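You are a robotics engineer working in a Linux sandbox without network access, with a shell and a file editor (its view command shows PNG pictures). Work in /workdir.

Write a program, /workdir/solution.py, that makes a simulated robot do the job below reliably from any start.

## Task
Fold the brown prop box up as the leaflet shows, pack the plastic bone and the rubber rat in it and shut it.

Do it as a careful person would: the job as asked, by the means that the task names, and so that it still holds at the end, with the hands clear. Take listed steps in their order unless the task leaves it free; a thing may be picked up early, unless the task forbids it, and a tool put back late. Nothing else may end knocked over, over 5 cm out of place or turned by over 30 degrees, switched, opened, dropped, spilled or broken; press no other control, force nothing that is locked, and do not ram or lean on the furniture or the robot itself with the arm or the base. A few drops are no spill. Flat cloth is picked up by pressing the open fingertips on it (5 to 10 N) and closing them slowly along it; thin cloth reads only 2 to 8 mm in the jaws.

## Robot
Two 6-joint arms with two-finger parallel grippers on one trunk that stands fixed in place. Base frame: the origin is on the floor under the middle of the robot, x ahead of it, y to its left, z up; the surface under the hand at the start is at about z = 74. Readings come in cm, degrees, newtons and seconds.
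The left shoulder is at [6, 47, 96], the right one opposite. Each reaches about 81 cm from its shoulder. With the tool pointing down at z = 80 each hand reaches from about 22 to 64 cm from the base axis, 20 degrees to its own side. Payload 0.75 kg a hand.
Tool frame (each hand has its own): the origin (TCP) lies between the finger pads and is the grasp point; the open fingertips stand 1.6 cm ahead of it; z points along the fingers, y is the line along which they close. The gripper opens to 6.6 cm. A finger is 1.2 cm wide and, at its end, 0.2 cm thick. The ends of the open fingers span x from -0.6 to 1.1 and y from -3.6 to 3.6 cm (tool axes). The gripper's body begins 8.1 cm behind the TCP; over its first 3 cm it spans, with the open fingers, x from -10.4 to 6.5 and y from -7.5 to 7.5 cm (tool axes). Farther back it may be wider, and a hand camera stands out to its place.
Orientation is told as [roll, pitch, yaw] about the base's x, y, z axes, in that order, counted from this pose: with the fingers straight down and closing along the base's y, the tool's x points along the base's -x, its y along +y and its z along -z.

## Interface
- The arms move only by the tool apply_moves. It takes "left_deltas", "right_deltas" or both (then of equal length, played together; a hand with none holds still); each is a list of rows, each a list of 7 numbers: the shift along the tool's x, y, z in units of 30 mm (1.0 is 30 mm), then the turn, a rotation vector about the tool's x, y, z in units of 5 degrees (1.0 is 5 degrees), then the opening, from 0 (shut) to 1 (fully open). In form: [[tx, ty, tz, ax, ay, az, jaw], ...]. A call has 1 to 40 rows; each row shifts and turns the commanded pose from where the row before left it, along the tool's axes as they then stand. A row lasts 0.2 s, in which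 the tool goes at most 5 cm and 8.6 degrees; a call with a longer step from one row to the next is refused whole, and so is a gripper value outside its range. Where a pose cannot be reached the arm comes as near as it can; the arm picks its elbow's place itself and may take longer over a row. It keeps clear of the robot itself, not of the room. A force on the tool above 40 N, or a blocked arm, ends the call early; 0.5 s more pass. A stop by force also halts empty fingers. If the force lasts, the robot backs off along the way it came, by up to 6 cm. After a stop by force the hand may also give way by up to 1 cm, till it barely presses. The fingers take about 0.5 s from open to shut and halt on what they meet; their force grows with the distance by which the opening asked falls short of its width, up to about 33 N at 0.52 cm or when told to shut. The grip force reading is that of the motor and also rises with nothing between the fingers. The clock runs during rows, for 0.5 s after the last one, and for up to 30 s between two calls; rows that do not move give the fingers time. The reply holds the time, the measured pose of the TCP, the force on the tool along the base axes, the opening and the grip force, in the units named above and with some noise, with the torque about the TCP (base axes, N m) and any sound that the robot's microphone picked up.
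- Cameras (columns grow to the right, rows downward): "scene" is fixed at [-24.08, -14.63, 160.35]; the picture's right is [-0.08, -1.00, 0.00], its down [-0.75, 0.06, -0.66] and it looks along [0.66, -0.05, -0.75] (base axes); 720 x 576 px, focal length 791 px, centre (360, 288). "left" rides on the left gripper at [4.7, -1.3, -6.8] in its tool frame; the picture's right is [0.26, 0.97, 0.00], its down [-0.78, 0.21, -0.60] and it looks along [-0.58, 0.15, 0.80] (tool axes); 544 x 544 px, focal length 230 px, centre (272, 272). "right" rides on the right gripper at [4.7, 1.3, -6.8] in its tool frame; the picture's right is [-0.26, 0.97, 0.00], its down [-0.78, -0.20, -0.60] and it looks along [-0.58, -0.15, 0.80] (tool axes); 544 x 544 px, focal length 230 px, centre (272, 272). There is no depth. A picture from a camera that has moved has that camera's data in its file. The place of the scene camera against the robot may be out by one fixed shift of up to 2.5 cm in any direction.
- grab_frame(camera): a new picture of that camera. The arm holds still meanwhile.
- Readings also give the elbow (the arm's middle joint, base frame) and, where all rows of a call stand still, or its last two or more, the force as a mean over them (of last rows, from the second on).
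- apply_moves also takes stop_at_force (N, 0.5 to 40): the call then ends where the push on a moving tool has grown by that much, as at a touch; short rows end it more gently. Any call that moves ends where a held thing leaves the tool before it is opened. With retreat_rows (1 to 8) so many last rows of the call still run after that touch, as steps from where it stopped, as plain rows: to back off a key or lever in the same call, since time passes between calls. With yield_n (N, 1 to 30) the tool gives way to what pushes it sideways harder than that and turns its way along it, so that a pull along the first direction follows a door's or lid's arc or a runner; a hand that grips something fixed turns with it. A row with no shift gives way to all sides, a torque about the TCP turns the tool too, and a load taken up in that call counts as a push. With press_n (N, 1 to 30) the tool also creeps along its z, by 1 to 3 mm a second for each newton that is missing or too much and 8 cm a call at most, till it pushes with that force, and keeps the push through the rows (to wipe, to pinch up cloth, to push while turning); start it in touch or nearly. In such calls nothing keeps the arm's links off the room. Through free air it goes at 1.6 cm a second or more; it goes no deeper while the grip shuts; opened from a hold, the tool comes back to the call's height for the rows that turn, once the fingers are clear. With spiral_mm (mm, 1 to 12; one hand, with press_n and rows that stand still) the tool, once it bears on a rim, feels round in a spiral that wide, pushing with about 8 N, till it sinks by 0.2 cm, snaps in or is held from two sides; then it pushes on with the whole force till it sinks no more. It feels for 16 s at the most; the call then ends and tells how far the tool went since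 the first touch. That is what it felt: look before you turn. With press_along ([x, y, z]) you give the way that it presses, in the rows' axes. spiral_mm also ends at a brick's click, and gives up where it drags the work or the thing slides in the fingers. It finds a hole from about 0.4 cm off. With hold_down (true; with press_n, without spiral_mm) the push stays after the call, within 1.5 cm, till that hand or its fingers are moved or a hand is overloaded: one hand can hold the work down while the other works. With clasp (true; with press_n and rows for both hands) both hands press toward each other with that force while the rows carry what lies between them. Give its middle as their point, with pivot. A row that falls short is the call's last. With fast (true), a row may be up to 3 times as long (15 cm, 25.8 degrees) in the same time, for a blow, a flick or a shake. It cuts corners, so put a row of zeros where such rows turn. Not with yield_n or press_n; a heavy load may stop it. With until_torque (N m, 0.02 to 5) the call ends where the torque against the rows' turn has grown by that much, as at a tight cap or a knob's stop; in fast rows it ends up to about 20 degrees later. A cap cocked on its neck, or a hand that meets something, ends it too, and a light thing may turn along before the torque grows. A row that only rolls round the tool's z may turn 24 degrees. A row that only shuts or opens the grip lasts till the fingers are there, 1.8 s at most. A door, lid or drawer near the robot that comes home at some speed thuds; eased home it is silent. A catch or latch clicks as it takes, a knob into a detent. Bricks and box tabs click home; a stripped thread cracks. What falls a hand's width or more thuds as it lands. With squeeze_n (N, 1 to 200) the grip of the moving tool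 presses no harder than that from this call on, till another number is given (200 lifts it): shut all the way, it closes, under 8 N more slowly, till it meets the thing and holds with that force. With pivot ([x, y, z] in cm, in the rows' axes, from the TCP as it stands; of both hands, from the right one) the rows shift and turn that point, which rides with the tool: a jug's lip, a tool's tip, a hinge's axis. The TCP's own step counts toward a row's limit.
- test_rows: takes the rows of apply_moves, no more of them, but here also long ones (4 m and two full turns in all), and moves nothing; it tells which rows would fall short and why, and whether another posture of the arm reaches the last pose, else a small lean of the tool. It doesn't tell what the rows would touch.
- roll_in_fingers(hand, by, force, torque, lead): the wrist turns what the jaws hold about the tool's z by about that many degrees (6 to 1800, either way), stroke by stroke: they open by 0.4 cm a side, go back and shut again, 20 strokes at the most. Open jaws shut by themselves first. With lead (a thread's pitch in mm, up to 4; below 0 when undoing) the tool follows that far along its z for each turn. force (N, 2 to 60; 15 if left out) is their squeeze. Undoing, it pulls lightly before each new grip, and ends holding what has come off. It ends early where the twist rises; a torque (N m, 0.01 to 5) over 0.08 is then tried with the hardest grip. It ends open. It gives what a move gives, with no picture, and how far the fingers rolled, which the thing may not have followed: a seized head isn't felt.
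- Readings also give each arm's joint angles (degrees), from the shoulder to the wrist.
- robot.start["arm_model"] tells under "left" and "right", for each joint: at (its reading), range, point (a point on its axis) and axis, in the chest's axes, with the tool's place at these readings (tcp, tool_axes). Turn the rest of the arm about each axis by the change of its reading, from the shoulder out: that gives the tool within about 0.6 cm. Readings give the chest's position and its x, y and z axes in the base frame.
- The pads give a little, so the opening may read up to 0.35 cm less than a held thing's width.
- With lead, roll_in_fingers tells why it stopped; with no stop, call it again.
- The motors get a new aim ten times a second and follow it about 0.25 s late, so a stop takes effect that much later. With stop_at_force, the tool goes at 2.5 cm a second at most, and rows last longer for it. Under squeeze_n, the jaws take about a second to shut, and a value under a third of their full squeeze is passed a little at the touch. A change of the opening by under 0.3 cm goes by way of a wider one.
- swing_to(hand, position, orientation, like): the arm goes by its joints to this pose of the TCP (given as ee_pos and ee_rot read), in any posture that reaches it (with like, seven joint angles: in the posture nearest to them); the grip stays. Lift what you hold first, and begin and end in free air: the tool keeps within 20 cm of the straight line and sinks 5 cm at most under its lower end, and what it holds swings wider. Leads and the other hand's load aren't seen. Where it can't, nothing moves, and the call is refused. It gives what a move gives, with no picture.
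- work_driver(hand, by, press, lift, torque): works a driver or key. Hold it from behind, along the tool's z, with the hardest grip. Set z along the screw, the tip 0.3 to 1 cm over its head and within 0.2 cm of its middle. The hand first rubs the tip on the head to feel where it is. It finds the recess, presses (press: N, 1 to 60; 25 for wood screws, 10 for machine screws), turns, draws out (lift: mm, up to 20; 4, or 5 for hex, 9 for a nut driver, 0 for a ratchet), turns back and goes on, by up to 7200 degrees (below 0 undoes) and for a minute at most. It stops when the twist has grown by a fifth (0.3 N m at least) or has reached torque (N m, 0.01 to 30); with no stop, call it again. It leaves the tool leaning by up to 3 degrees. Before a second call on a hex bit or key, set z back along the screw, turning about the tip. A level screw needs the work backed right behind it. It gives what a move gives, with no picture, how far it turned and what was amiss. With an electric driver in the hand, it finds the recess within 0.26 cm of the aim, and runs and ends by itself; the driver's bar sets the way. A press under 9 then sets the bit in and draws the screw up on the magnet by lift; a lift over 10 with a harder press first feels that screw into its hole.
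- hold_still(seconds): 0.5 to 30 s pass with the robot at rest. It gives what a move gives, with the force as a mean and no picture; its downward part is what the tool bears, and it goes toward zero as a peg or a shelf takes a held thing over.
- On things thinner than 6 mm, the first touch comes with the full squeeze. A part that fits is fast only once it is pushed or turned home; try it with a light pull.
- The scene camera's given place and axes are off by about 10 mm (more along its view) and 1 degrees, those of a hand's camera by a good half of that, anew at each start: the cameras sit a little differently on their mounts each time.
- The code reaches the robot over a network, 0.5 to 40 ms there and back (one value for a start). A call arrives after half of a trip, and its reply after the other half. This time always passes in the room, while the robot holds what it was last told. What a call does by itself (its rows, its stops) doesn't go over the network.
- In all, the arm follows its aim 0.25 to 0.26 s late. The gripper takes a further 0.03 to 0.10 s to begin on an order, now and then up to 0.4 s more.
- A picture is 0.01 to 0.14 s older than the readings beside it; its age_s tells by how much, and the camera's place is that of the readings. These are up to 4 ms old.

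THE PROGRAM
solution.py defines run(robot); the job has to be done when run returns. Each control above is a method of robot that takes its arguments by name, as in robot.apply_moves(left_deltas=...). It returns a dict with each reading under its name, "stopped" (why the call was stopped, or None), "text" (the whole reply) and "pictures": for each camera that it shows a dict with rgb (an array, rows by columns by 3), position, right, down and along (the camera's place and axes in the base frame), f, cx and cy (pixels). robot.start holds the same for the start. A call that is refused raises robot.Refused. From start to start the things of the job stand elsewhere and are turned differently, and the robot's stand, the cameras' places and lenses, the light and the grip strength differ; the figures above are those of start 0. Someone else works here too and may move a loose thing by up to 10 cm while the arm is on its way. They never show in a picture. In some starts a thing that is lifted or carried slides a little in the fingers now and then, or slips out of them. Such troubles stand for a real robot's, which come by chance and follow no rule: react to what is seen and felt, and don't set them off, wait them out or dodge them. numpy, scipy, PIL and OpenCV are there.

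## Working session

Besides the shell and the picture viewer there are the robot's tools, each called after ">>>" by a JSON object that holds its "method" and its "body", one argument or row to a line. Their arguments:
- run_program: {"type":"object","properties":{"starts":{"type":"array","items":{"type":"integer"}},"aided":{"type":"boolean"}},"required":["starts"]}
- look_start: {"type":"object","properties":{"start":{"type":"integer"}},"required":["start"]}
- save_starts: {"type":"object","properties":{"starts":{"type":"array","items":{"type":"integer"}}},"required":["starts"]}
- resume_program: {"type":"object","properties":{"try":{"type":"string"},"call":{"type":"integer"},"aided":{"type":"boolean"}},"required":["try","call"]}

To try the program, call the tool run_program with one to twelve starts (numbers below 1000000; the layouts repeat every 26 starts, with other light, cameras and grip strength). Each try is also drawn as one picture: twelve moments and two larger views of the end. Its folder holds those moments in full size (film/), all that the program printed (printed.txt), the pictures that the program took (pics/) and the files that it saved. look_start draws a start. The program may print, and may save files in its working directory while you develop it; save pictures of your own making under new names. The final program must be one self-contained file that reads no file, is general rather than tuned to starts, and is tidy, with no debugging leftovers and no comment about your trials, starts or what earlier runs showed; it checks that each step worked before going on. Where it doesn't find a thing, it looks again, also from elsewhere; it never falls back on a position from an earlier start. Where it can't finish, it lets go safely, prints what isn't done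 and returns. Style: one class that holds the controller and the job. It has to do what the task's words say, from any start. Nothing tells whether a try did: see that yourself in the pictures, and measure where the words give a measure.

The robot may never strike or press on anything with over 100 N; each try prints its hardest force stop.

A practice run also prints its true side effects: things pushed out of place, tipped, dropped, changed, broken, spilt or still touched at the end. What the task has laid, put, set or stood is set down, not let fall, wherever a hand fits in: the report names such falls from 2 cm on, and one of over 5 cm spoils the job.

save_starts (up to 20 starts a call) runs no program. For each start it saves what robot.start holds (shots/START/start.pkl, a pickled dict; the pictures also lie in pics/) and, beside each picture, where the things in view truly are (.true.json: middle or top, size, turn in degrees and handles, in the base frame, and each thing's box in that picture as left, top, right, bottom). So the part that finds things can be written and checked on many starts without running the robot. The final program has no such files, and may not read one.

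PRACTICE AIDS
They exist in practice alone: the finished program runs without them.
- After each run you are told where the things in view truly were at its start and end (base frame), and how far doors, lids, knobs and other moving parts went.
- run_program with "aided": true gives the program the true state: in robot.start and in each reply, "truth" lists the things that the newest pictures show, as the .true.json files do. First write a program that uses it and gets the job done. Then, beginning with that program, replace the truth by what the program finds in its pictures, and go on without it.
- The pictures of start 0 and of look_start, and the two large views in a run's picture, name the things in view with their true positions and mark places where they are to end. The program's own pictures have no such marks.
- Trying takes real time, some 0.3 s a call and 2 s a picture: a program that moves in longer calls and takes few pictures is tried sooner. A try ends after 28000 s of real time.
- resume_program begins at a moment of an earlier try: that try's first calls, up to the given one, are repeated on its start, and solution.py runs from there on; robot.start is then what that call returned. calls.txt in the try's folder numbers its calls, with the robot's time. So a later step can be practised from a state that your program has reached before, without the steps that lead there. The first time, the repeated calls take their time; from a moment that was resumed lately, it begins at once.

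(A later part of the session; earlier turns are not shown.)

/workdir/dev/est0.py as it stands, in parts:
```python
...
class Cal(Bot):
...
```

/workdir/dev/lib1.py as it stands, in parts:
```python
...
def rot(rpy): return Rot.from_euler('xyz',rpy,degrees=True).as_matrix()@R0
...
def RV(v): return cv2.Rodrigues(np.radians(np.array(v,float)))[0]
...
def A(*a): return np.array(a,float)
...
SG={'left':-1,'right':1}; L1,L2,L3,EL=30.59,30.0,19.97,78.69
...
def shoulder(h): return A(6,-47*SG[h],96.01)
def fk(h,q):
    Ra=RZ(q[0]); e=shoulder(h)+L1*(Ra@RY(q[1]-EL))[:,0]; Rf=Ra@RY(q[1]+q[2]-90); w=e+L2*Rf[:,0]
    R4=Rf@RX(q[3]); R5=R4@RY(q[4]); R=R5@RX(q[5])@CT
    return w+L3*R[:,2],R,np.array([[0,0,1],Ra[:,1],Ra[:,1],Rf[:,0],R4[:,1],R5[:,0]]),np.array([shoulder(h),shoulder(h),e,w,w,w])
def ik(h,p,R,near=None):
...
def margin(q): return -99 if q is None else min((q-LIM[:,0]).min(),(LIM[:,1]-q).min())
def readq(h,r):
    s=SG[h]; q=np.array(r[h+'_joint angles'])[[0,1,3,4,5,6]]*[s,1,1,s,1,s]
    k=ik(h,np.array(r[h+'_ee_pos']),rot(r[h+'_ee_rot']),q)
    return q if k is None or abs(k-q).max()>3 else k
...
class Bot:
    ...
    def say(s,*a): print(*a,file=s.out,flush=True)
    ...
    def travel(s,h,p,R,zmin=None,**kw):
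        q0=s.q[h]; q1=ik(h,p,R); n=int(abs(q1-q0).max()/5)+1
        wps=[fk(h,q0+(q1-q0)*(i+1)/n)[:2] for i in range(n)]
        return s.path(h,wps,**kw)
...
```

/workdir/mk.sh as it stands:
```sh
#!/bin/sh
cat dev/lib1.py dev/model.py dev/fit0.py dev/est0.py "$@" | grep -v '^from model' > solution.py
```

```bash
cd /workdir; cat dev/fit0.py; cat dev/est0.py; cat dev/e5.py
```

```text
from model import *
from scipy.ndimage import map_coordinates
def flat_samples(step=.5):
    sil=[];cre=[]
    polys={n:np.array(v[3]) for n,v in PANELS.items()}
    for n,P in polys.items():
        for i in range(len(P)):
            a,b=P[i],P[(i+1)%len(P)]; L=np.linalg.norm(b-a); d=(b-a)/L; nr=A(d[1],-d[0])
            if L<.8: continue
            k=max(1,int(L/step))
            for s in (np.arange(k)+.5)/k:
                if min(s,1-s)*L<.25: continue
                p=a+s*(b-a)
                ins=lambda q:any(cv2.pointPolygonTest(Q.astype(np.float32),tuple(map(float,q)),False)>0 for Q in polys.values())
                if not any(ins(p+nr*e) for e in (.1,.4,.8)): sil.append([*p,*nr])
                elif ins(p+nr*.05) and n not in('wall top','inner wall') and (nr[0]+nr[1])>0 and abs(p[1]-13.56)>.1: cre.append([*p,*nr])
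    return np.array(sil),np.array(cre)
SIL,CRE=flat_samples()
def feats(rgb):
    I=rgb.astype(np.float32)+4
    lum=I.mean(2); ref=np.percentile(lum,85)
    ch=np.log(cv2.GaussianBlur(I[...,0],(0,0),.8)/cv2.GaussianBlur(I[...,1],(0,0),.8))
    dark=cv2.morphologyEx((lum<.36*ref).astype(np.uint8),cv2.MORPH_OPEN,np.ones((7,7),np.uint8))
    dark=cv2.dilate(dark,np.ones((7,7),np.uint8))
    return ch,np.log(lum),dark
def proj(P,R,c,f,cx,cy):
    Q=(P-c)@R.T; return Q[:,:2]/np.maximum(Q[:,2:],.5)*f+[cx-.5,cy-.5],Q
def fit(pic,R,c,sig=(1.2,4.),verbose=False):
    """R,c: camera in the box frame"""
    ch,lum,dark=feats(pic['rgb']); f,cx,cy=pic['f'],pic['cx'],pic['cy']; H,W=ch.shape
    R0,c0=R.copy(),c.copy()
    for it,(rng,sg) in enumerate([(40,14),(40,10),(30,7),(20,5),(14,3),(10,2),(8,1.3),(6,1),(6,1)]):
        rows=[]
        for kind,S in (('s',SIL),('c',CRE)):
            if kind=='c' and it<3: continue
            N=np.c_[S[:,2:],0*S[:,0]]
            P=np.c_[S[:,:2],0*S[:,0]+.3]
            if kind=='s': P[:,2]=np.where(((c-P)*N).sum(1)>0,0,.3)
            uv,Q=proj(P,R,c,f,cx,cy); T=np.cross(N,[0,0,1])
            t=proj(P+T*.05,R,c,f,cx,cy)[0]-uv; t/=np.linalg.norm(t,axis=1,keepdims=True)+1e-9
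            n=np.c_[t[:,1],-t[:,0]]; dn=((proj(P+N*.05,R,c,f,cx,cy)[0]-uv)*n).sum(1)/.05; n*=np.sign(dn)[:,None]; sc=abs(dn)
            ok=(Q[:,2]>2)&(uv[:,0]>3)&(uv[:,0]<W-4)&(uv[:,1]>3)&(uv[:,1]<H-4)
            uv,Q,n,t,sc=uv[ok],Q[ok],n[ok],t[ok],sc[ok]
            d=np.arange(-rng,rng+.1,.5)
            def prof(im,off):
                G=uv[:,None,None]+n[:,None,None]*(d[None,:,None,None]+np.reshape(off,(-1,1,1,1)))+t[:,None,None]*np.array([-2,0,2.])[None,None,:,None]
                return cv2.remap(im,G[...,0].reshape(len(uv),-1).astype(np.float32),G[...,1].reshape(len(uv),-1).astype(np.float32),cv2.INTER_LINEAR,borderMode=cv2.BORDER_REPLICATE).reshape(G.shape[:3]).mean(2)
            if len(uv)==0: continue
            bad=prof(dark.astype(np.float32),0)>.1
            if kind=='s':
                s=(prof(ch,-1)+prof(ch,-2)-prof(ch,1)-prof(ch,2))/2/.04
                if rng<10: s=(prof(ch,-1)-prof(ch,1))/.03
            else:
                w=np.maximum(sc*.35,1.5); lb=cv2.GaussianBlur(lum,(0,0),1.2)
                s=((prof(lb,w)+prof(lb,-w))/2-prof(lb,0)-.5*abs(prof(lb,w)-prof(lb,-w)))/.025
            s=np.where(bad,0,s).clip(0,None)
            pk=(s>=np.roll(s,1,1))&(s>np.roll(s,-1,1))&(s>1)
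            sc_=np.where(pk,np.minimum(s,3)*np.exp(-d**2/2/(sg*2)**2),0)
            j=sc_.argmax(1); good=(sc_.max(1)>.1)&(j>0)&(j<len(d)-1); j=j.clip(1,len(d)-2); i=np.arange(len(j))
            a,b_,c_=s[i,j-1],s[i,j],s[i,j+1]; r=d[j]+.25*(a-c_)/np.minimum(a-2*b_+c_,-1e-6)
            gq=np.c_[n*f/Q[:,2:],-(n*Q[:,:2]).sum(1)*f/Q[:,2]**2]@R   # d pixel / d point
            Pw=Q@R
            J=np.c_[-gq,-np.cross(Pw,gq)*np.pi/180]
            s0=sg*(1 if kind=='s' else np.maximum(1,sc*.12))
            w=1/(1+(r/s0)**2)**(1 if it<3 else 2)/s0**2*.3
            rows.append((J[good],r[good],w[good]))
        J,r,w=[np.concatenate(x) for x in zip(*rows)]
        x0=np.r_[c-c0,VR(R.T@R0)]; Pi=np.diag([1/sig[0]**2]*3+[1/sig[1]**2]*3)
        Hh=J.T@(J*w[:,None]); dx=np.linalg.solve(Hh+Pi,J.T@(w*r)-Pi@x0)
        c=c+dx[:3]; R=(RV(dx[3:])@R.T).T
    return R,c,Hh,(abs(r)<1.5).sum(),np.median(abs(r))
CAMP={'left':A(4.7,-1.3,-6.8),'right':A(4.7,1.3,-6.8)}
TIP=A(.25,0,1.6)
NA=30
ARM_SD=A(*[1,1,1,1.5,2.5,1.5],*[.5]*3,*[.6]*3,*[.08,.15,1,1],*[.3]*8,*[.15]*6)
def arm_true(h,q,x,want_j=False):
    p,R,ax,pt=fk(h,q); n=np.cross; up=unit(pt[2]-pt[1])
    ms=[(0.8,pt[1]+up*21,1),(0.32,(pt[2]+pt[3])/2,2),(0.41,pt[3]-ax[3]*4,3),(0.72,p-R[:,2]*11.5,5)]
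    tau=A(*[sum(m*.0981*ax[j]@n(c-pt[j],[0,0,-1]) for m,c,k in ms if k>=j) for j in range(1,5)])-[8,3.4,0,0]
    p,R,ax,pt=fk(h,q+x[:6])
    scr=lambda ax,pt:np.vstack([n(ax,p-pt).T*np.pi/180,np.array(ax).T])
    Jq=scr(ax,pt)
    Ja=scr(np.array([[1,0,0],[0,1,0],n(ax[0],ax[1]),up,n(up,ax[1]),n(ax[2],ax[3]),n(ax[3],ax[4]),n(ax[4],ax[5])]),pt[[0,0,1,2,2,2,3,3]])
    Jt=np.vstack([np.array([[1,0,0],[0,1,0],[0,0,1],up,ax[3],ax[1]]).T,np.zeros((3,6))])
    J=np.hstack([Jq,np.zeros((6,6)),Jq[:,1:5]*tau,Ja,Jt]); d=J[:,12:]@x[12:]
    return (p+d[:3],RV(d[3:])@R,J) if want_j else (p+d[:3],RV(d[3:])@R)
class Est:
    def __init__(s,o,yaw):
        s.x=np.zeros(2*NA+3); s.x[-3:]=[o[0],o[1],yaw]; s.P=np.diag(np.r_[ARM_SD,ARM_SD,.05,.05,.1]**2)
    def sl(s,h): return slice(0,NA) if h=='left' else slice(NA,2*NA)
    def box(s): return A(*s.x[-3:-1],74),RZ(s.x[-1])
    def camera(s,h,pic,read):
        x=s.x[s.sl(h)]; q=readq(h,read); p0,Rr=fk(h,q)[:2]; p,R,J=arm_true(h,q,x,True)
        Rc=np.array([pic['right'],pic['down'],pic['along']]).T
        c=p+R@(Rr.T@(pic['position']-p0)+x[6:9]); Rc=R@RV(x[9:12])@Rr.T@Rc
        u,_,vt=np.linalg.svd(Rc); Rc=u@vt
        J[:3]+=np.cross(J[3:].T,c-p).T*np.pi/180; J[:3,6:9]=R; J[3:,9:12]=R
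        o,F=s.box(); G=np.zeros((6,len(s.x))); G[:,s.sl(h)]=J
        G[0,-3]=G[1,-2]=G[5,-1]=-1; G[:3,-1]=-np.cross([0,0,1],c-o)*np.pi/180
        return Rc.T@F,F.T@(c-o),np.kron(np.eye(2),F.T)@G
    def update(s,h,pic,read):
        R,c,G=s.camera(h,pic,read); N=np.diag([.03**2]*3+[.07**2]*3)
        R1,c1,Hh,n,med=fit(pic,R,c)
        y=np.r_[c1-c,VR(R1.T@R)]
        if not n>80: return None
        Pi=np.diag([1/1.2**2]*3+[1/16]*3); C=np.linalg.inv(Hh+1e-3*np.eye(6)); y=C@(Hh+Pi)@y
        K=s.P@G.T@np.linalg.inv(G@s.P@G.T+C+N); s.x=s.x+K@y; s.P=s.P-K@G@s.P
        return n,y
def aim(z,y):
    z=unit(z); y=unit(y-z*(z@y)); return np.array([np.cross(y,z),y,z]).T
def lean(az,tilt): return A(np.sin(np.radians(tilt))*np.cos(np.radians(az)),np.sin(np.radians(tilt))*np.sin(np.radians(az)),-np.cos(np.radians(tilt)))
class Cal(Bot):
    def start_est(s):
        o,F=s.frame(); s.E=Est(o,s.T['brown prop box']['yaw']+180)
    def motor(s,h,p,R):
        x=s.E.x[s.E.sl(h)]; pm,Rm=p,R
        for i in range(3):
            q=ik(h,pm,Rm,s.q[h])
            if q is None: s.say('no ik',h,p); break
            pt,Rt=arm_true(h,q,x); pm=pm+p-pt; Rm=R@Rt.T@Rm
        return pm,Rm
    def true(s,h): return arm_true(h,readq(h,s.last),s.E.x[s.E.sl(h)])
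    def W(s,h,pb,Rb,pt=TIP):
        o,F=s.E.box(); R=F@Rb; return s.motor(h,o+F@A(*pb)-R@pt,R)
    def where(s,h,pt=TIP):
        o,F=s.E.box(); p,R=s.true(h); return F.T@(p+R@pt-o)
    def look(s,h):
        u=s.E.update(h,s.pic(h),s.last); s.say('look',h,u)
    def calibrate(s,h,n=7):
        o,F=s.E.box(); rng=np.random.default_rng(3); k=0
        while k<n:
            R=RV(rng.uniform(0,35)*unit([*rng.normal(size=2),0]))@rot([0,0,SG[h]*45+(k/(n-1)-.5)*200])
            look=R@A(-.35,0,.93)
            if look[2]>-.8: continue
            hgt=rng.uniform(8,14); tgt=o+F@A(rng.uniform(-8,4),rng.uniform(-10,12),0)
            p=tgt-look/abs(look[2])*hgt*.7; p[2]=74+hgt; q=ik(h,p,R)
            if margin(q)<8 or q[4]<25 or abs(q[3])>70 or q[2]<25 or p[0]<25: continue
            s.travel(h,p,R,jaw=1); s.look(h); k+=1
    def angles(s): return ' '.join(f"{''.join(w[0] for w in n.split())}={t['now']:.0f}" for n,t in s.T.items() if 'now' in t and abs(t['now'])>.5)+' box '+str(s.T['brown prop box']['centre'])+' '+str(s.T['brown prop box']['yaw'])+' t'+str(s.T['brown prop box']['tilt'])
    def store(s): pickle.dump(dict(x=s.E.x,P=s.E.P,cmd=s.cmd,q=s.q,jaw=s.jaw,T=s.T,calls=s.calls),open(f'state{s.calls}.pkl','wb'))
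    def load(s,f):
        d=pickle.load(open(f,'rb')); s.E=Est([0,0],0); s.E.x,s.E.P,s.cmd,s.q,s.jaw,s.calls=d['x'],d['P'],d['cmd'],d['q'],d['jaw'],d['calls']; s.T={**d['T'],**s.T}
    def to(s,h,pb,Rb,pt=TIP,fix=0,**kw):
        r=s.path(h,[s.W(h,pb,Rb,pt)],quiet=True,**kw)
        for i in range(fix):
            e=s.E.box()[1]@(A(*pb)-s.where(h,pt))
            if abs(e).max()<.07: break
            r=s.go(h,s.cmd[h][0]+e,quiet=True)
        s.say(f'#{s.calls}',h[0],'aim',A(*pb),'at',s.where(h,pt),'F',r[h+'_force'],s.angles())
        return r
def variant():
    d=os.path.dirname(os.getcwd()); n=os.path.basename(os.getcwd())
    return int(n.split('start')[1].split('_')[0])//26
def run(robot):
    b=Cal(robot); b.start_est(); v=variant()
    park={'left':A(28,34,102),'right':A(28,-42,102)}
    for h,oth in (('left','right'),('right','left')):
        b.travel(oth,park[oth],rot([0,0,0])); b.calibrate(h,5)
    b.travel('right',park['right'],rot([0,0,0]))
    b.pic('scene'); b.store()
    Rh=aim(lean(-80,32),A(-1,0,0))
    b.travel('left',*b.W('left',(1,4,6),Rh),jaw=0)
    b.to('left',(1,4,1.2),Rh); b.to('left',(1-.5,4.7,-1.2),Rh,step=.5)
    t=b.T['brown prop box']; b.E.x[-3:-1]=t['centre'][:2]
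    jaw,tilt=[(0,20),(0,0),(.5,10),(.5,22),(.5,35),(0,35)][v]
    pt=A(.25,3.3*jaw if jaw else -.2,1.6)
    Rr=aim(lean(0,tilt),A(-1,0,0))
    b.travel('right',*b.W('right',(-14,-4,6),Rr,pt),jaw=jaw)
    b.to('right',(-14,-4,1),Rr,pt,fix=1); b.to('right',(-14,-4,-.6),Rr,pt,step=.5)
    b.pic('right');b.pic('scene'); b.store()
    for x in (-13.2,-12.8,-12.5): b.to('right',(x,-4,-.5),Rr,pt)
    b.pic('right')
    P=lambda a,r:(-8.15-r*np.cos(np.radians(a)),-4,r*np.sin(np.radians(a)))
    for a in (0,5,10,15,20,30,40): b.to('right',P(a,4.35),Rr,pt)
    b.pic('right'); b.pic('scene')
    for a in (60,90,110,130):
        b.to('right',P(a-15,4),Rr,pt,step=1); b.to('right',P(a,4),Rr,pt,step=1); b.to('right',P(a,4),Rr,pt,step=1); b.to('right',P(a-30,4),Rr,pt,step=1);  b.to('right',P(max(a-70,10),4.2),Rr,pt,step=1)
    b.last=robot.hold_still(seconds=10); b.note(b.last); b.say(b.angles())
    b.pic('right'); b.pic('scene'); b.pic('left')
    b.save()
```

```bash
cd /workdir; cat runs/008_start103/log.txt | cut -c1-220 | tail -62; python3 -c "
import cv2,numpy as np
ims=[]
for s in (25,103,129):
    import glob
    fs=sorted(glob.glob(f'runs/008_start{s}/pics/*_right.png'))[-4:-1]
    ims.append(np.hstack([cv2.imread(f) for f in fs]))
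cv2.imwrite('v/a.png',np.vstack(ims))
"
```

```text
#1 4.2 r cmd [ 28. -42. 102.] err [-0.12  0.09 -0.07] [0.4 0.7 0.2] F [10.8, 3.9, 6.0] 
#2 9.7 l cmd [41.04 -3.34 82.68] err [-0.04  0.18  0.29] [0.4 0.1 0.8] F [-14.2, 23.5, 1.6] 
look left (np.int64(270), array([ 0.09,  0.05, -0.31,  1.02,  1.44,  1.97]))
#4 12.3 l cmd [37.79  3.18 87.74] err [-0.17  0.09 -1.56] [ 1.6  0.6 -0.6] F [12.7, -18.4, -3.2] 
look left (np.int64(314), array([ 0.21, -0.62,  0.02,  0.2 , -0.3 , -0.89]))
#6 14.8 l cmd [35.26  2.48 87.59] err [-0.08  0.05 -1.56] [ 1.5  0.5 -0.7] F [12.3, -16.8, -4.8] 
look left (np.int64(231), array([-0.16,  0.09, -0.33, -0.16, -0.83, -0.41]))
#8 17.7 l cmd [36.57 -3.66 87.23] err [0.25 0.11 0.14] [-0.  -0.2  0. ] F [-18.7, 28.7, -3.9] 
look left (np.int64(233), array([ 0.04, -0.3 , -0.03, -0.36,  0.39, -0.61]))
#10 19.9 l cmd [44.38 -0.36 83.08] err [0.14 0.04 0.31] [ 0.1 -0.2 -0.5] F [1.9, -3.0, 3.6] 
look left (np.int64(168), array([-0.07, -0.06,  0.05, -0.32,  0.4 , -0.25]))
#12 23.8 l cmd [ 28.  34. 102.] err [ 0.31 -0.27  0.02] [-0.5  0.1  0.3] F [11.1, -6.7, 2.3] 
#13 28.4 r cmd [35.61 -3.9  85.49] err [-0.04 -0.24  0.37] [-0.   0.1  0.2] F [-8.9, -15.1, 1.1] 
look right (np.int64(287), array([-0.56,  0.54,  1.39,  2.4 ,  0.69, -1.01]))
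#15 31.2 r cmd [40.05 -0.27 84.58] err [-0.27 -0.06  0.51] [ 0.1 -0.1 -0.1] F [-17.5, -22.4, -0.8] 
look right (np.int64(258), array([-0.58, -0.33, -0.19,  0.5 , -0.64, -0.65]))
#17 34.1 r cmd [37.71 -7.91 87.84] err [0.13 0.07 0.47] [ 0.5 -0.3 -0.5] F [-18.7, -27.9, -3.3] 
look right (np.int64(391), array([-0.  ,  0.53, -0.27,  0.31, -0.52,  0.25]))
#19 37.0 r cmd [ 43.42 -16.19  86.55] err [-0.18  0.07 -0.97] [-0.7  1.  -0.5] F [11.6, 15.7, -4.4] 
look right (np.int64(249), array([ 0.19,  0.14,  0.19, -0.42, -0.2 , -0.85]))
#21 40.3 r cmd [42.84 -5.34 87.23] err [ 0.14 -0.1   0.52] [ 0.3 -0.3 -0.4] F [-21.5, -24.9, -3.3] 
look right (np.int64(245), array([ 0.27, -0.14, -0.  ,  0.12, -0.56, -0.16]))
#23 45.3 r cmd [ 28. -42. 102.] err [ 0.22  0.16 -0.04] [0.7 0.6 0.6] F [10.7, 3.8, 6.4] 
#25 49.5 l cmd [45.11 -1.49 81.05] err [-0.14  0.46  0.15] [ 0.6 -0.  -0.3] F [-12.4, 13.6, 3.5] 
#26 l aim [1.  4.  1.2] at [0.81 4.18 1.33] F [-13.8, 13.9, 5.6]  box [44.2, -6.5, 74.1] 179.0 t0
#27 l aim [ 0.5  4.7 -1.2] at [1.13 3.79 0.88] F [3.5, -3.1, 12.2]  box [44.4, -6.6, 74.1] 179.0 t0
#28 56.8 r cmd [ 31.91 -10.41  82.09] err [-0.12 -0.39  0.59] [ 0.2 -0.3 -0.6] F [-6.8, -12.9, 3.6] 
#30 r aim [-14.  -4.   1.] at [-13.91  -3.84   1.06] F [1.2, 3.8, 5.5]  box [44.4, -6.6, 74.1] 179.0 t0
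#31 r aim [-14.   -4.   -0.6] at [-14.01  -4.03   0.24] F [-5.9, -11.0, 10.5]  box [44.4, -6.6, 74.1] 179.0 t0
#34 r aim [-13.2  -4.   -0.5] at [-13.56  -3.85   0.23] F [-12.4, -16.3, 13.4]  box [44.4, -6.6, 74.1] 179.0 t0
#35 r aim [-12.8  -4.   -0.5] at [-13.24  -3.79   0.22] F [-10.2, -13.1, 10.1]  box [44.4, -6.6, 74.1] 179.0 t0
#36 r aim [-12.5  -4.   -0.5] at [-13.    -3.74   0.22] F [-12.3, -12.9, 9.7]  box [44.4, -6.6, 74.1] 179.0 t0
#38 r aim [-12.5  -4.    0. ] at [-13.    -3.74   0.21] F [-8.8, -10.3, 4.5]  box [44.4, -6.6, 74.1] 179.0 t0
#39 r aim [-12.48  -4.     0.38] at [-13.01  -3.8    0.21] F [-7.6, -6.5, -0.1]  box [44.4, -6.6, 74.1] 179.0 t0
#40 r aim [-12.43  -4.     0.76] at [-13.02  -4.03   0.21] F [-6.2, -4.0, -3.7]  box [44.4, -6.6, 74.1] 179.0 t0
#41 r aim [-12.35  -4.     1.13] at [-13.    -4.27   0.23] F [-3.5, -1.4, -7.7]  box [44.4, -6.6, 74.1] 179.0 t0
#42 r aim [-12.24  -4.     1.49] at [-12.99  -4.42   0.22] F [-5.5, -2.8, -10.4]  box [44.4, -6.6, 74.1] 179.0 t0
#43 r aim [-11.92  -4.     2.17] at [-12.29  -4.57   0.99] F [-2.2, -4.2, -8.6]  box [44.4, -6.6, 74.1] 179.0 t0
#44 r aim [-11.48  -4.     2.8 ] at [-11.91  -4.6    1.57] F [-2.6, -4.0, -10.0]  box [44.4, -6.6, 74.1] 179.0 t0
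#47 r aim [-10.98  -4.     2.83] at [-11.42  -4.4    1.88] F [-1.7, -4.6, -7.9]  box [44.4, -6.6, 74.1] 179.0 t0
#48 r aim [-10.15  -4.     3.46] at [-10.64  -4.5    2.28] F [-2.8, -3.2, -9.7]  box [44.4, -6.6, 74.1] 179.0 t0
#49 r aim [-10.15  -4.     3.46] at [-10.62  -4.48   2.31] F [-1.9, -2.7, -10.0]  box [44.4, -6.6, 74.1] 179.0 t0
#50 r aim [-11.61  -4.     2.  ] at [-11.58  -3.95   2.02] F [5.5, 10.6, -1.3]  box [44.4, -6.6, 74.1] 179.0 t0
#51 r aim [-12.29  -4.     0.73] at [-11.9   -3.66   1.66] F [2.4, 2.9, 5.4]  box [44.4, -6.6, 74.1] 179.0 t0
#52 r aim [-9.19 -4.    3.86] at [-9.56 -4.36  2.71] F [-2.6, -3.8, -7.8]  box [44.4, -6.6, 74.1] 179.0 t0
#53 r aim [-8.15 -4.    4.  ] at [-8.51 -4.29  3.24] F [-3.3, -5.9, -5.6]  box [44.4, -6.6, 74.1] 179.0 t0
#54 r aim [-8.15 -4.    4.  ] at [-8.49 -4.27  3.27] F [-4.2, -5.7, -5.2]  box [44.4, -6.6, 74.1] 179.0 t0
#55 r aim [-10.15  -4.     3.46] at [-9.98 -4.19  2.69] F [9.4, 13.4, -5.5]  box [44.4, -6.6, 74.1] 179.0 t0
#56 r aim [-12.1   -4.     1.44] at [-11.54  -3.6    2.01] F [2.5, 5.5, 3.0]  box [44.4, -6.6, 74.1] 179.0 t0
#57 r aim [-7.8  -4.    3.98] at [-7.98 -3.92  3.69] F [-6.1, -9.4, -2.1]  box [44.4, -6.6, 74.1] 179.0 t0
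#58 r aim [-6.78 -4.    3.76] at [-6.86 -3.87  4.21] F [-8.8, -13.4, 2.9]  box [44.4, -6.6, 74.1] 179.0 t0
#59 r aim [-6.78 -4.    3.76] at [-6.84 -3.86  4.22] F [-9.3, -11.9, 3.1]  box [44.4, -6.6, 74.1] 179.0 t0
#60 r aim [-8.84 -4.    3.94] at [-8.61 -3.92  3.49] F [7.7, 11.6, -3.8]  box [44.4, -6.6, 74.1] 179.0 t0
#61 r aim [-11.37  -4.     2.7 ] at [-11.19  -4.15   2.12] F [8.2, 13.8, -5.6]  box [44.4, -6.6, 74.1] 179.0 t0
#62 r aim [-6.46 -4.    3.63] at [-6.54 -3.86  4.14] F [-9.7, -14.1, 2.7]  box [44.4, -6.6, 74.1] 179.0 t0
#63 r aim [-5.58 -4.    3.06] at [-5.64 -4.01  3.53] F [-9.5, -12.5, 4.7]  box [44.4, -6.6, 74.1] 179.0 t0
#64 r aim [-5.58 -4.    3.06] at [-5.59 -3.89  3.55] F [-10.2, -13.0, 3.9]  box [44.4, -6.6, 74.1] 179.0 t0
#65 r aim [-7.46 -4.    3.94] at [-7.32 -4.05  2.86] F [10.0, 13.3, -8.7]  box [44.4, -6.6, 74.1] 179.0 t0
#66 r aim [-10.25  -4.     3.64] at [-9.98 -4.28  2.68] F [9.4, 15.2, -8.4]  box [44.4, -6.6, 74.1] 179.0 t0
 box [44.4, -6.6, 74.1] 179.0 t0
```

View /workdir/v/a.png

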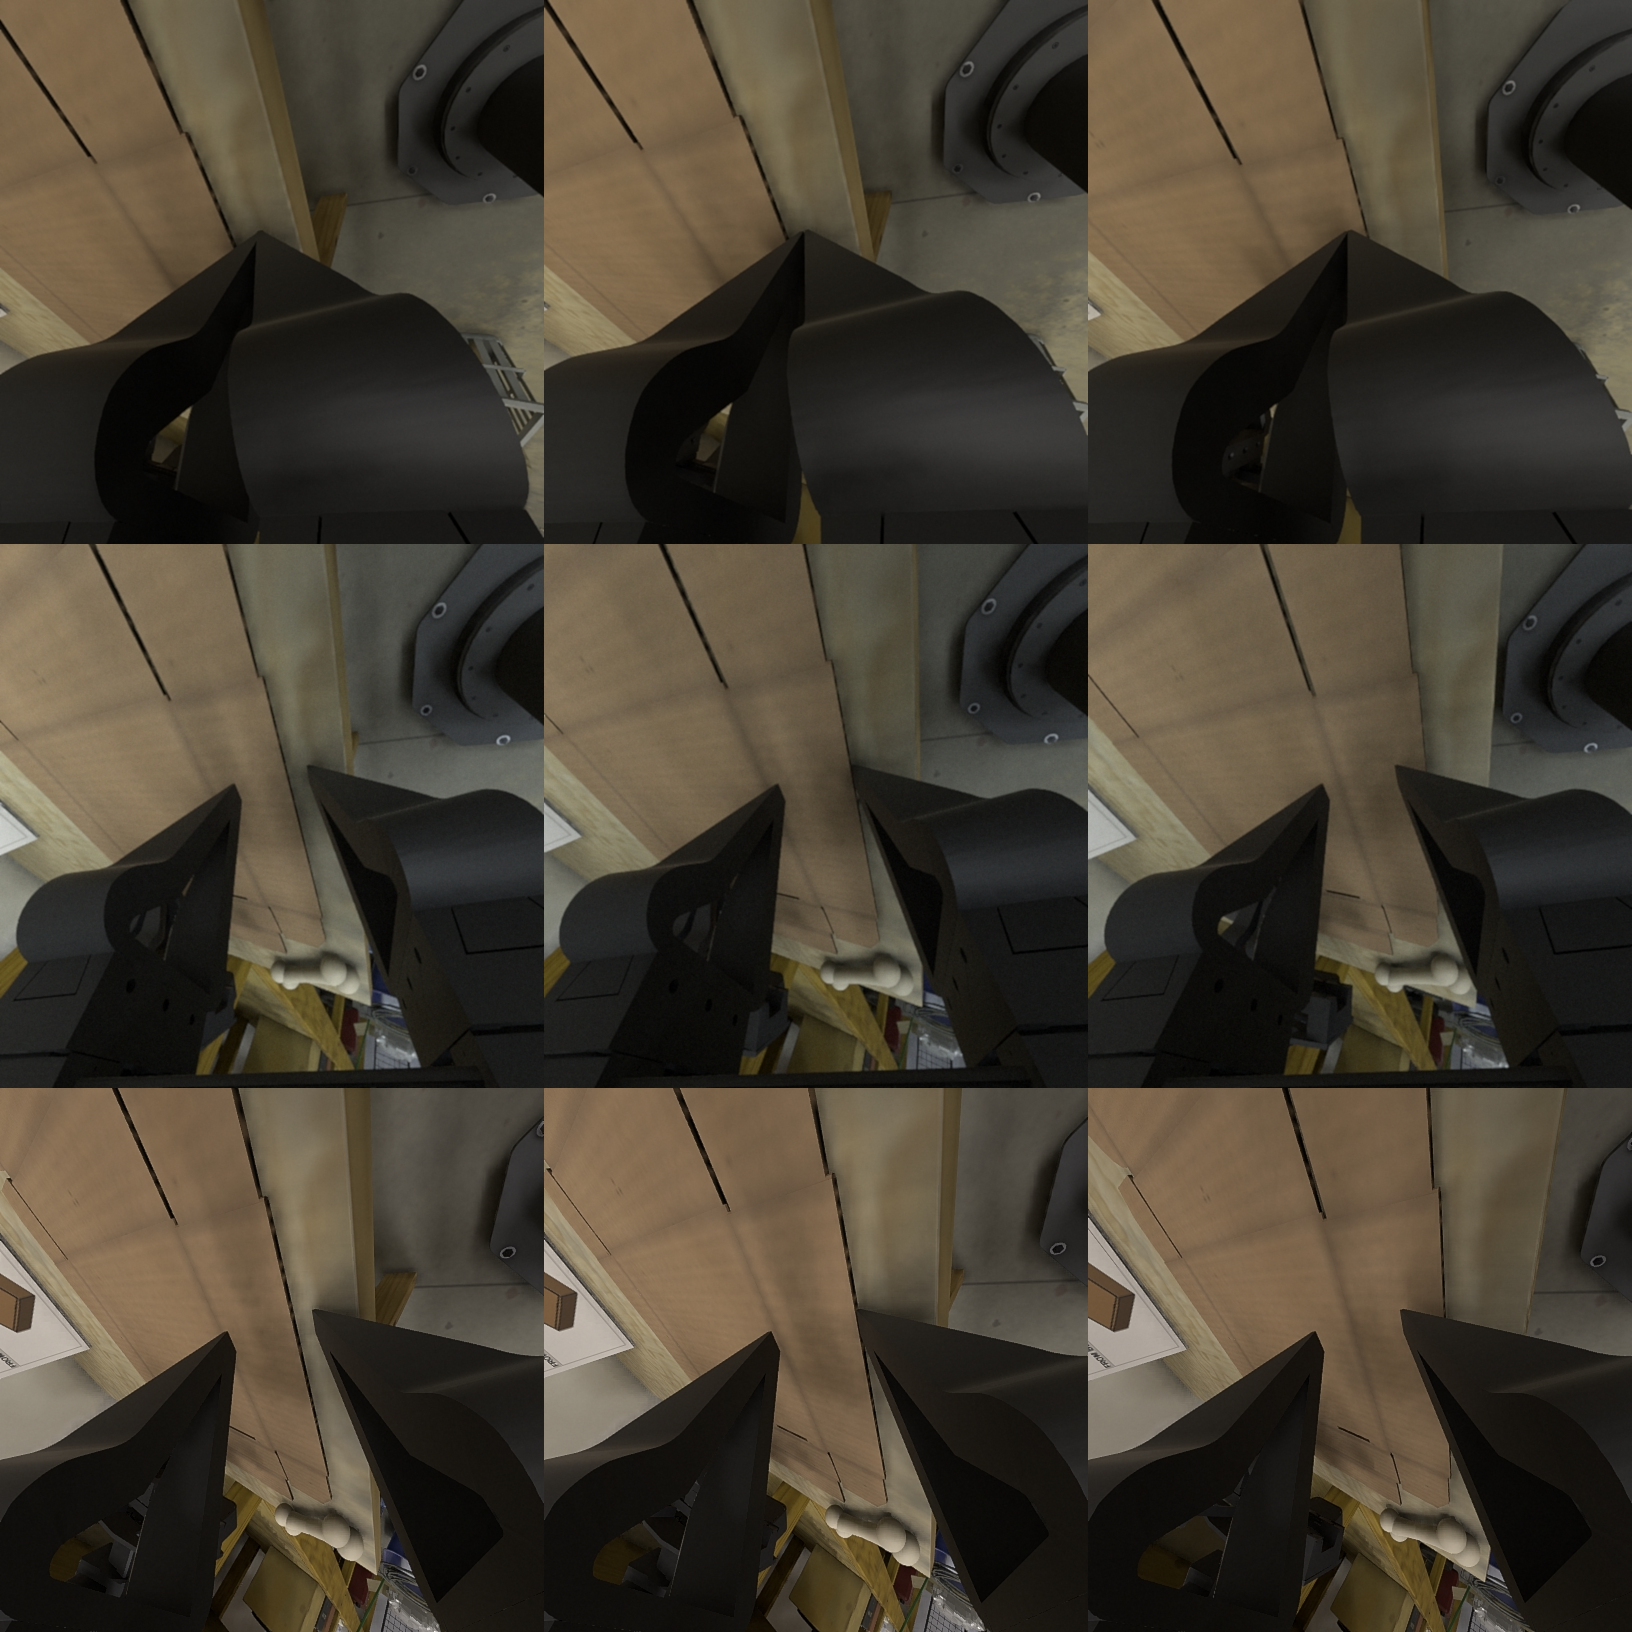

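View /workdir/runs/008_start103/film.png

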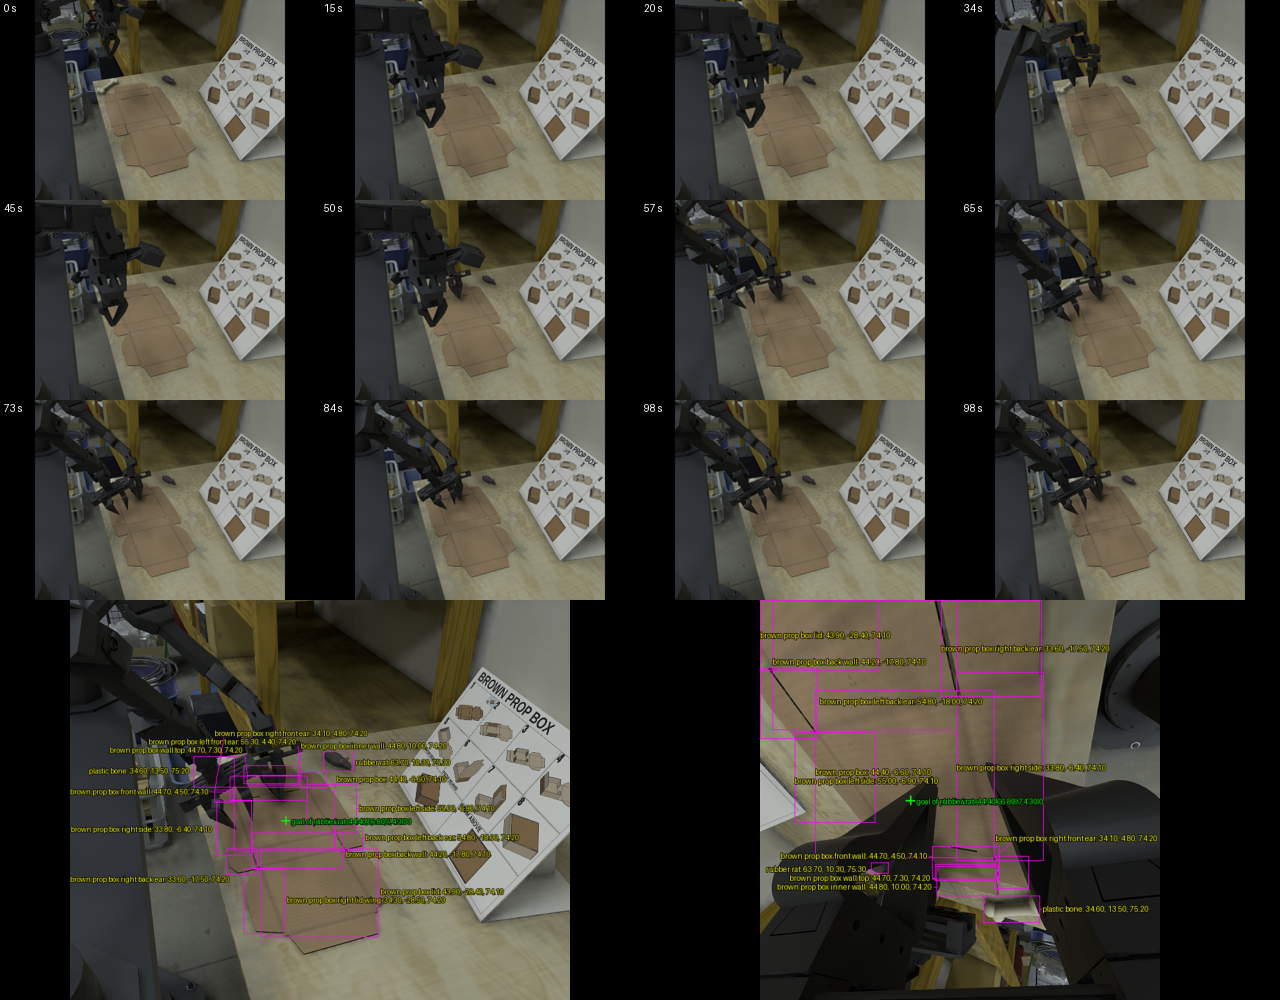

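```bash
cd /workdir; cat > dev/e6.py <<'EOF'
def run(robot):
    b=Cal(robot); rng=np.random.default_rng(5); rec=[]
    def both(wp):
        rows={h:b.rows(h,wp[h],0,2.5,7) for h in SG}; n=max(len(v) for v in rows.values())
        for h in SG: rows[h]+= [[0]*7]*(n-len(rows[h]))
        r=robot.apply_moves(left_deltas=rows['left'],right_deltas=rows['right']); b.last=r
        for h in SG: rec.append(dict(h=h,qc=b.q[h].copy(),qm=readq(h,r),F=r[h+'_force'],T=r[h+'_torque'],t=r['clock'],n=n,stop=r['stopped']))
        if r['stopped'] or 'out of reach' in r['text']: b.say(r['text'])
        return r
    b.travel('left',A(30,20,96),rot([0,0,0])); b.travel('right',A(34,-25,96),rot([0,0,0]))
    for k in range(9):
        wp={}
        for h in SG:
            while 1:
                p=A(rng.uniform(30,50),rng.uniform(9,14) if h=='left' else rng.uniform(-25,-14),rng.uniform(84,92))
                az=np.degrees(np.arctan2(*(p-shoulder(h))[1::-1]))
                R=RV(rng.uniform(0,40)*A(np.sin(np.radians(az)),-np.cos(np.radians(az)),0))@rot([0,0,az+rng.uniform(-40,40)])
                q=ik(h,p,R)
                if margin(q)>10 and q[4]>30 and q[2]>30: break
            q0=b.q[h]; n=int(abs(q-q0).max()/5)+1
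            wp[h]=[fk(h,q0+(q-q0)*(i+1)/n)[:2] for i in range(n)]
        both(wp)
        for j in range(5):
            dq=rng.choice([-1,1],6)*rng.uniform(.2,3,6)
            both({h:[fk(h,b.q[h]+dq)[:2]] for h in SG})
        if k%3==0:
            r=robot.hold_still(seconds=3)
            for h in SG: rec.append(dict(h=h,qc=b.q[h].copy(),qm=readq(h,r),F=r[h+'_force'],T=r[h+'_torque'],t=r['clock'],n=0,stop=None))
    pickle.dump(rec,open('rec.pkl','wb'))
EOF
./mk.sh dev/e6.py
```

```text
(no output)
```

>>> {"method": "run_program", "body": {
  "starts": [25,51,1],
  "aided": true
}}

```text
start 25: the program ran to its end; ended at 78 s after 59 calls; force stops 0; side effects: none; picture: runs/009_start25/film.png
truly, at the start (base frame, cm): brown prop box middle [44.2, -6.5, 74.1], turned 179.0 degrees; plastic bone middle [34.6, 13.5, 75.2], turned -138.0 degrees; brown prop box inside top [44.2, -6.6, 74.3], turned 179.0 degrees; rubber rat middle [63.7, 10.3, 75.3], turned -69.0 degrees; brown prop box right back ear middle [33.4, -17.3, 74.1], turned to 0.0 degrees (shut 90.0, open 0.0); brown prop box right side middle [33.6, -6.2, 74.1], turned to 0.0 degrees (shut 90.0, open 0.0); brown prop box back wall middle [44.0, -17.6, 74.1], turned to -0.0 degrees (shut 90.0, open 0.0); brown prop box right lid wing middle [34.1, -28.3, 74.1], turned to 0.0 degrees (shut 90.0, open 0.0); brown prop box right front ear middle [33.9, 5.0, 74.1], turned to -0.0 degrees (shut 90.0, open 0.0); brown prop box lid middle [43.7, -28.2, 74.1], turned to 0.0 degrees (shut 90.0, open 0.0); brown prop box inner wall middle [44.6, 10.2, 74.1], turned to 0.0 degrees (shut 90.0, open 0.0); brown prop box wall top middle [44.6, 7.4, 74.1], turned to -0.0 degrees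 (shut 90.0, open 0.0); brown prop box front wall middle [44.5, 4.7, 74.1], turned to -0.0 degrees (shut 90.0, open 0.0); brown prop box left back ear middle [54.6, -17.8, 74.1], turned to 0.0 degrees (shut 90.0, open 0.0); brown prop box left side middle [54.8, -6.7, 74.1], turned to 0.0 degrees (shut 90.0, open 0.0); brown prop box left lid wing middle [53.3, -28.7, 74.1], turned to 0.0 degrees (shut 90.0, open 0.0)
truly, at the end (base frame, cm): brown prop box middle [44.2, -6.5, 74.1], turned 179.0 degrees; plastic bone middle [34.6, 13.5, 75.2], turned -138.0 degrees; brown prop box inside top [44.2, -6.6, 74.3], turned 179.0 degrees; rubber rat middle [63.7, 10.3, 75.3], turned -69.0 degrees; brown prop box back wall middle [44.0, -17.6, 74.1], turned to -0.0 degrees (shut 90.0, open 0.0); brown prop box right back ear middle [33.4, -17.3, 74.1], turned to 0.0 degrees (shut 90.0, open 0.0); brown prop box lid middle [43.7, -28.2, 74.1], turned to 0.0 degrees (shut 90.0, open 0.0); brown prop box right lid wing middle [34.1, -28.3, 74.1], turned to 0.0 degrees (shut 90.0, open 0.0); brown prop box inner wall middle [44.6, 10.2, 74.1], turned to 0.0 degrees (shut 90.0, open 0.0); brown prop box wall top middle [44.6, 7.4, 74.1], turned to -0.0 degrees (shut 90.0, open 0.0); brown prop box front wall middle [44.5, 4.7, 74.1], turned to -0.0 degrees (shut 90.0, open 0.0); brown prop box right front ear middle [33.9, 5.0, 74.1], turned to -0.0 degrees (shut 90.0, open 0.0); brown prop box left lid wing middle [53.3, -28.7, 74.1], turned to 0.0 degrees (shut 90.0, open 0.0); brown prop box left back ear middle [54.6, -17.8, 74.1], turned to 0.0 degrees (shut 90.0, open 0.0); brown prop box right side middle [33.6, -6.2, 74.1], turned to 0.0 degrees (shut 90.0, open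 0.0); brown prop box lid flap middle [43.5, -38.3, 74.1], turned to 0.0 degrees (shut 90.0, open 0.0)
truly, parts that move: brown prop box right back ear turns from 90 (shut) to 0 (open) degrees: 0 at the start, 0 to 0 on the way, 0 at the end; brown prop box right side turns from 90 (shut) to 0 (open) degrees: 0 at the start, 0 to 0 on the way, 0 at the end; brown prop box back wall turns from 90 (shut) to 0 (open) degrees: -0 at the start, -0 to -0 on the way, -0 at the end; brown prop box right lid wing turns from 90 (shut) to 0 (open) degrees: 0 at the start, 0 to 0 on the way, 0 at the end; brown prop box right front ear turns from 90 (shut) to 0 (open) degrees: -0 at the start, -0 to -0 on the way, -0 at the end; brown prop box lid turns from 90 (shut) to 0 (open) degrees: 0 at the start, 0 to 0 on the way, 0 at the end; brown prop box inner wall turns from 90 (shut) to 0 (open) degrees: 0 at the start, 0 to 0 on the way, 0 at the end; brown prop box wall top turns from 90 (shut) to 0 (open) degrees: -0 at the start, -0 to -0 on the way, -0 at the end

start 51: the program ran to its end; ended at 77 s after 59 calls; force stops 0; side effects: none; picture: runs/009_start51/film.png
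truly, at the start (base frame, cm): brown prop box middle [44.2, -6.5, 74.1], turned 179.0 degrees; plastic bone middle [34.6, 13.5, 75.2], turned -138.0 degrees; brown prop box inside top [44.2, -6.6, 74.3], turned 179.0 degrees; rubber rat middle [63.7, 10.3, 75.3], turned -69.0 degrees; brown prop box inner wall middle [44.6, 10.2, 74.1], turned to 0.0 degrees (shut 90.0, open 0.0); brown prop box wall top middle [44.6, 7.4, 74.1], turned to -0.0 degrees (shut 90.0, open 0.0); brown prop box right front ear middle [33.9, 5.0, 74.1], turned to -0.0 degrees (shut 90.0, open 0.0); brown prop box front wall middle [44.5, 4.7, 74.1], turned to -0.0 degrees (shut 90.0, open 0.0); brown prop box right back ear middle [33.4, -17.3, 74.1], turned to 0.0 degrees (shut 90.0, open 0.0); brown prop box right side middle [33.6, -6.2, 74.1], turned to 0.0 degrees (shut 90.0, open 0.0); brown prop box back wall middle [44.0, -17.6, 74.1], turned to -0.0 degrees (shut 90.0, open 0.0); brown prop box right lid wing middle [34.1, -28.3, 74.1], turned to 0.0 degrees (shut 90.0, open 0.0); brown prop box left front ear middle [55.1, 4.5, 74.1], turned to -0.0 degrees (shut 90.0, open 0.0); brown prop box lid middle [43.7, -28.2, 74.1], turned to 0.0 degrees (shut 90.0, open 0.0); brown prop box left back ear middle [54.6, -17.8, 74.1], turned to 0.0 degrees (shut 90.0, open 0.0); brown prop box left side middle [54.8, -6.7, 74.1], turned to 0.0 degrees (shut 90.0, open 0.0)
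truly, at the end (base frame, cm): brown prop box middle [44.2, -6.5, 74.1], turned 179.0 degrees; plastic bone middle [34.6, 13.5, 75.2], turned -138.0 degrees; brown prop box inside top [44.2, -6.6, 74.3], turned 179.0 degrees; rubber rat middle [63.7, 10.3, 75.3], turned -69.0 degrees; brown prop box back wall middle [44.0, -17.6, 74.1], turned to -0.0 degrees (shut 90.0, open 0.0); brown prop box right back ear middle [33.4, -17.3, 74.1], turned to 0.0 degrees (shut 90.0, open 0.0); brown prop box lid middle [43.7, -28.2, 74.1], turned to 0.0 degrees (shut 90.0, open 0.0); brown prop box right lid wing middle [34.1, -28.3, 74.1], turned to 0.0 degrees (shut 90.0, open 0.0); brown prop box inner wall middle [44.6, 10.2, 74.1], turned to 0.0 degrees (shut 90.0, open 0.0); brown prop box wall top middle [44.6, 7.4, 74.1], turned to -0.0 degrees (shut 90.0, open 0.0); brown prop box front wall middle [44.5, 4.7, 74.1], turned to -0.0 degrees (shut 90.0, open 0.0); brown prop box right front ear middle [33.9, 5.0, 74.1], turned to -0.0 degrees (shut 90.0, open 0.0); brown prop box left back ear middle [54.6, -17.8, 74.1], turned to 0.0 degrees (shut 90.0, open 0.0); brown prop box left lid wing middle [53.3, -28.7, 74.1], turned to 0.0 degrees (shut 90.0, open 0.0); brown prop box right side middle [33.6, -6.2, 74.1], turned to 0.0 degrees (shut 90.0, open 0.0); brown prop box lid flap middle [43.5, -38.3, 74.1], turned to 0.0 degrees (shut 90.0, open 0.0)
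truly, parts that move: brown prop box inner wall turns from 90 (shut) to 0 (open) degrees: 0 at the start, 0 to 0 on the way, 0 at the end; brown prop box wall top turns from 90 (shut) to 0 (open) degrees: -0 at the start, -0 to -0 on the way, -0 at the end; brown prop box right front ear turns from 90 (shut) to 0 (open) degrees: -0 at the start, -0 to -0 on the way, -0 at the end; brown prop box front wall turns from 90 (shut) to 0 (open) degrees: -0 at the start, -0 to -0 on the way, -0 at the end; brown prop box right back ear turns from 90 (shut) to 0 (open) degrees: 0 at the start, 0 to 0 on the way, 0 at the end; brown prop box right side turns from 90 (shut) to 0 (open) degrees: 0 at the start, 0 to 0 on the way, 0 at the end; brown prop box back wall turns from 90 (shut) to 0 (open) degrees: -0 at the start, -0 to -0 on the way, -0 at the end; brown prop box right lid wing turns from 90 (shut) to 0 (open) degrees: 0 at the start, 0 to 0 on the way, 0 at the end

start 1: the program ran to its end; ended at 79 s after 59 calls; force stops 0; side effects: none; picture: runs/009_start1/film.png
truly, at the start (base frame, cm): brown prop box middle [38.3, -3.8, 74.1], turned 178.0 degrees; plastic bone middle [53.4, 24.5, 75.2], turned -149.0 degrees; brown prop box inside top [38.3, -4.0, 74.3], turned 178.0 degrees; rubber rat middle [65.6, 14.7, 75.3], turned 86.0 degrees; brown prop box right side middle [27.7, -3.5, 74.1], turned to 0.0 degrees (shut 90.0, open 0.0); brown prop box right back ear middle [27.4, -14.6, 74.1], turned to 0.0 degrees (shut 90.0, open 0.0); brown prop box back wall middle [38.0, -14.9, 74.1], turned to -0.0 degrees (shut 90.0, open 0.0); brown prop box right front ear middle [28.0, 7.7, 74.1], turned to -0.0 degrees (shut 90.0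, open 0.0); brown prop box front wall middle [38.6, 7.3, 74.1], turned to -0.0 degrees (shut 90.0, open 0.0); brown prop box right lid wing middle [28.1, -25.6, 74.1], turned to 0.0 degrees (shut 90.0, open 0.0); brown prop box wall top middle [38.6, 10.1, 74.1], turned to -0.0 degrees (shut 90.0, open 0.0); brown prop box lid middle [37.7, -25.5, 74.1], turned to 0.0 degrees (shut 90.0, open 0.0); brown prop box left side middle [48.9, -4.1, 74.1], turned to 0.0 degrees (shut 90.0, open 0.0); brown prop box left back ear middle [48.6, -15.1, 74.1], turned to 0.0 degrees (shut 90.0, open 0.0); brown prop box inner wall middle [38.7, 12.9, 74.1], turned to 0.0 degrees (shut 90.0, open 0.0); brown prop box left front ear middle [49.2, 7.2, 74.1], turned to -0.0 degrees (shut 90.0, open 0.0)
truly, at the end (base frame, cm): brown prop box middle [38.3, -3.8, 74.1], turned 178.0 degrees; plastic bone middle [53.4, 24.5, 75.2], turned -149.0 degrees; brown prop box inside top [38.3, -4.0, 74.3], turned 178.0 degrees; rubber rat middle [65.6, 14.7, 75.3], turned 86.0 degrees; brown prop box lid middle [37.7, -25.5, 74.1], turned to 0.0 degrees (shut 90.0, open 0.0); brown prop box inner wall middle [38.7, 12.9, 74.1], turned to 0.0 degrees (shut 90.0, open 0.0); brown prop box back wall middle [38.0, -14.9, 74.1], turned to -0.0 degrees (shut 90.0, open 0.0); brown prop box wall top middle [38.6, 10.1, 74.1], turned to -0.0 degrees (shut 90.0, open 0.0); brown prop box left lid wing middle [47.3, -26.1, 74.1], turned to 0.0 degrees (shut 90.0, open 0.0); brown prop box front wall middle [38.6, 7.3, 74.1], turned to -0.0 degrees (shut 90.0, open 0.0); brown prop box right lid wing middle [28.1, -25.6, 74.1], turned to 0.0 degrees (shut 90.0, open 0.0); brown prop box left back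 ear middle [48.6, -15.1, 74.1], turned to 0.0 degrees (shut 90.0, open 0.0); brown prop box lid flap middle [37.4, -35.6, 74.1], turned to 0.0 degrees (shut 90.0, open 0.0); brown prop box left front ear middle [49.2, 7.2, 74.1], turned to -0.0 degrees (shut 90.0, open 0.0); brown prop box right back ear middle [27.4, -14.6, 74.1], turned to 0.0 degrees (shut 90.0, open 0.0); brown prop box left side middle [48.9, -4.1, 74.1], turned to 0.0 degrees (shut 90.0, open 0.0)
truly, parts that move: brown prop box right side turns from 90 (shut) to 0 (open) degrees: 0 at the start, 0 to 0 on the way, 0 at the end; brown prop box right back ear turns from 90 (shut) to 0 (open) degrees: 0 at the start, 0 to 0 on the way, 0 at the end; brown prop box back wall turns from 90 (shut) to 0 (open) degrees: -0 at the start, -0 to -0 on the way, -0 at the end; brown prop box right front ear turns from 90 (shut) to 0 (open) degrees: -0 at the start, -0 to -0 on the way, -0 at the end; brown prop box front wall turns from 90 (shut) to 0 (open) degrees: -0 at the start, -0 to -0 on the way, -0 at the end; brown prop box right lid wing turns from 90 (shut) to 0 (open) degrees: 0 at the start, 0 to 0 on the way, 0 at the end; brown prop box wall top turns from 90 (shut) to 0 (open) degrees: -0 at the start, -0 to -0 on the way, -0 at the end; brown prop box lid turns from 90 (shut) to 0 (open) degrees: 0 at the start, 0 to 0 on the way, 0 at the end
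```

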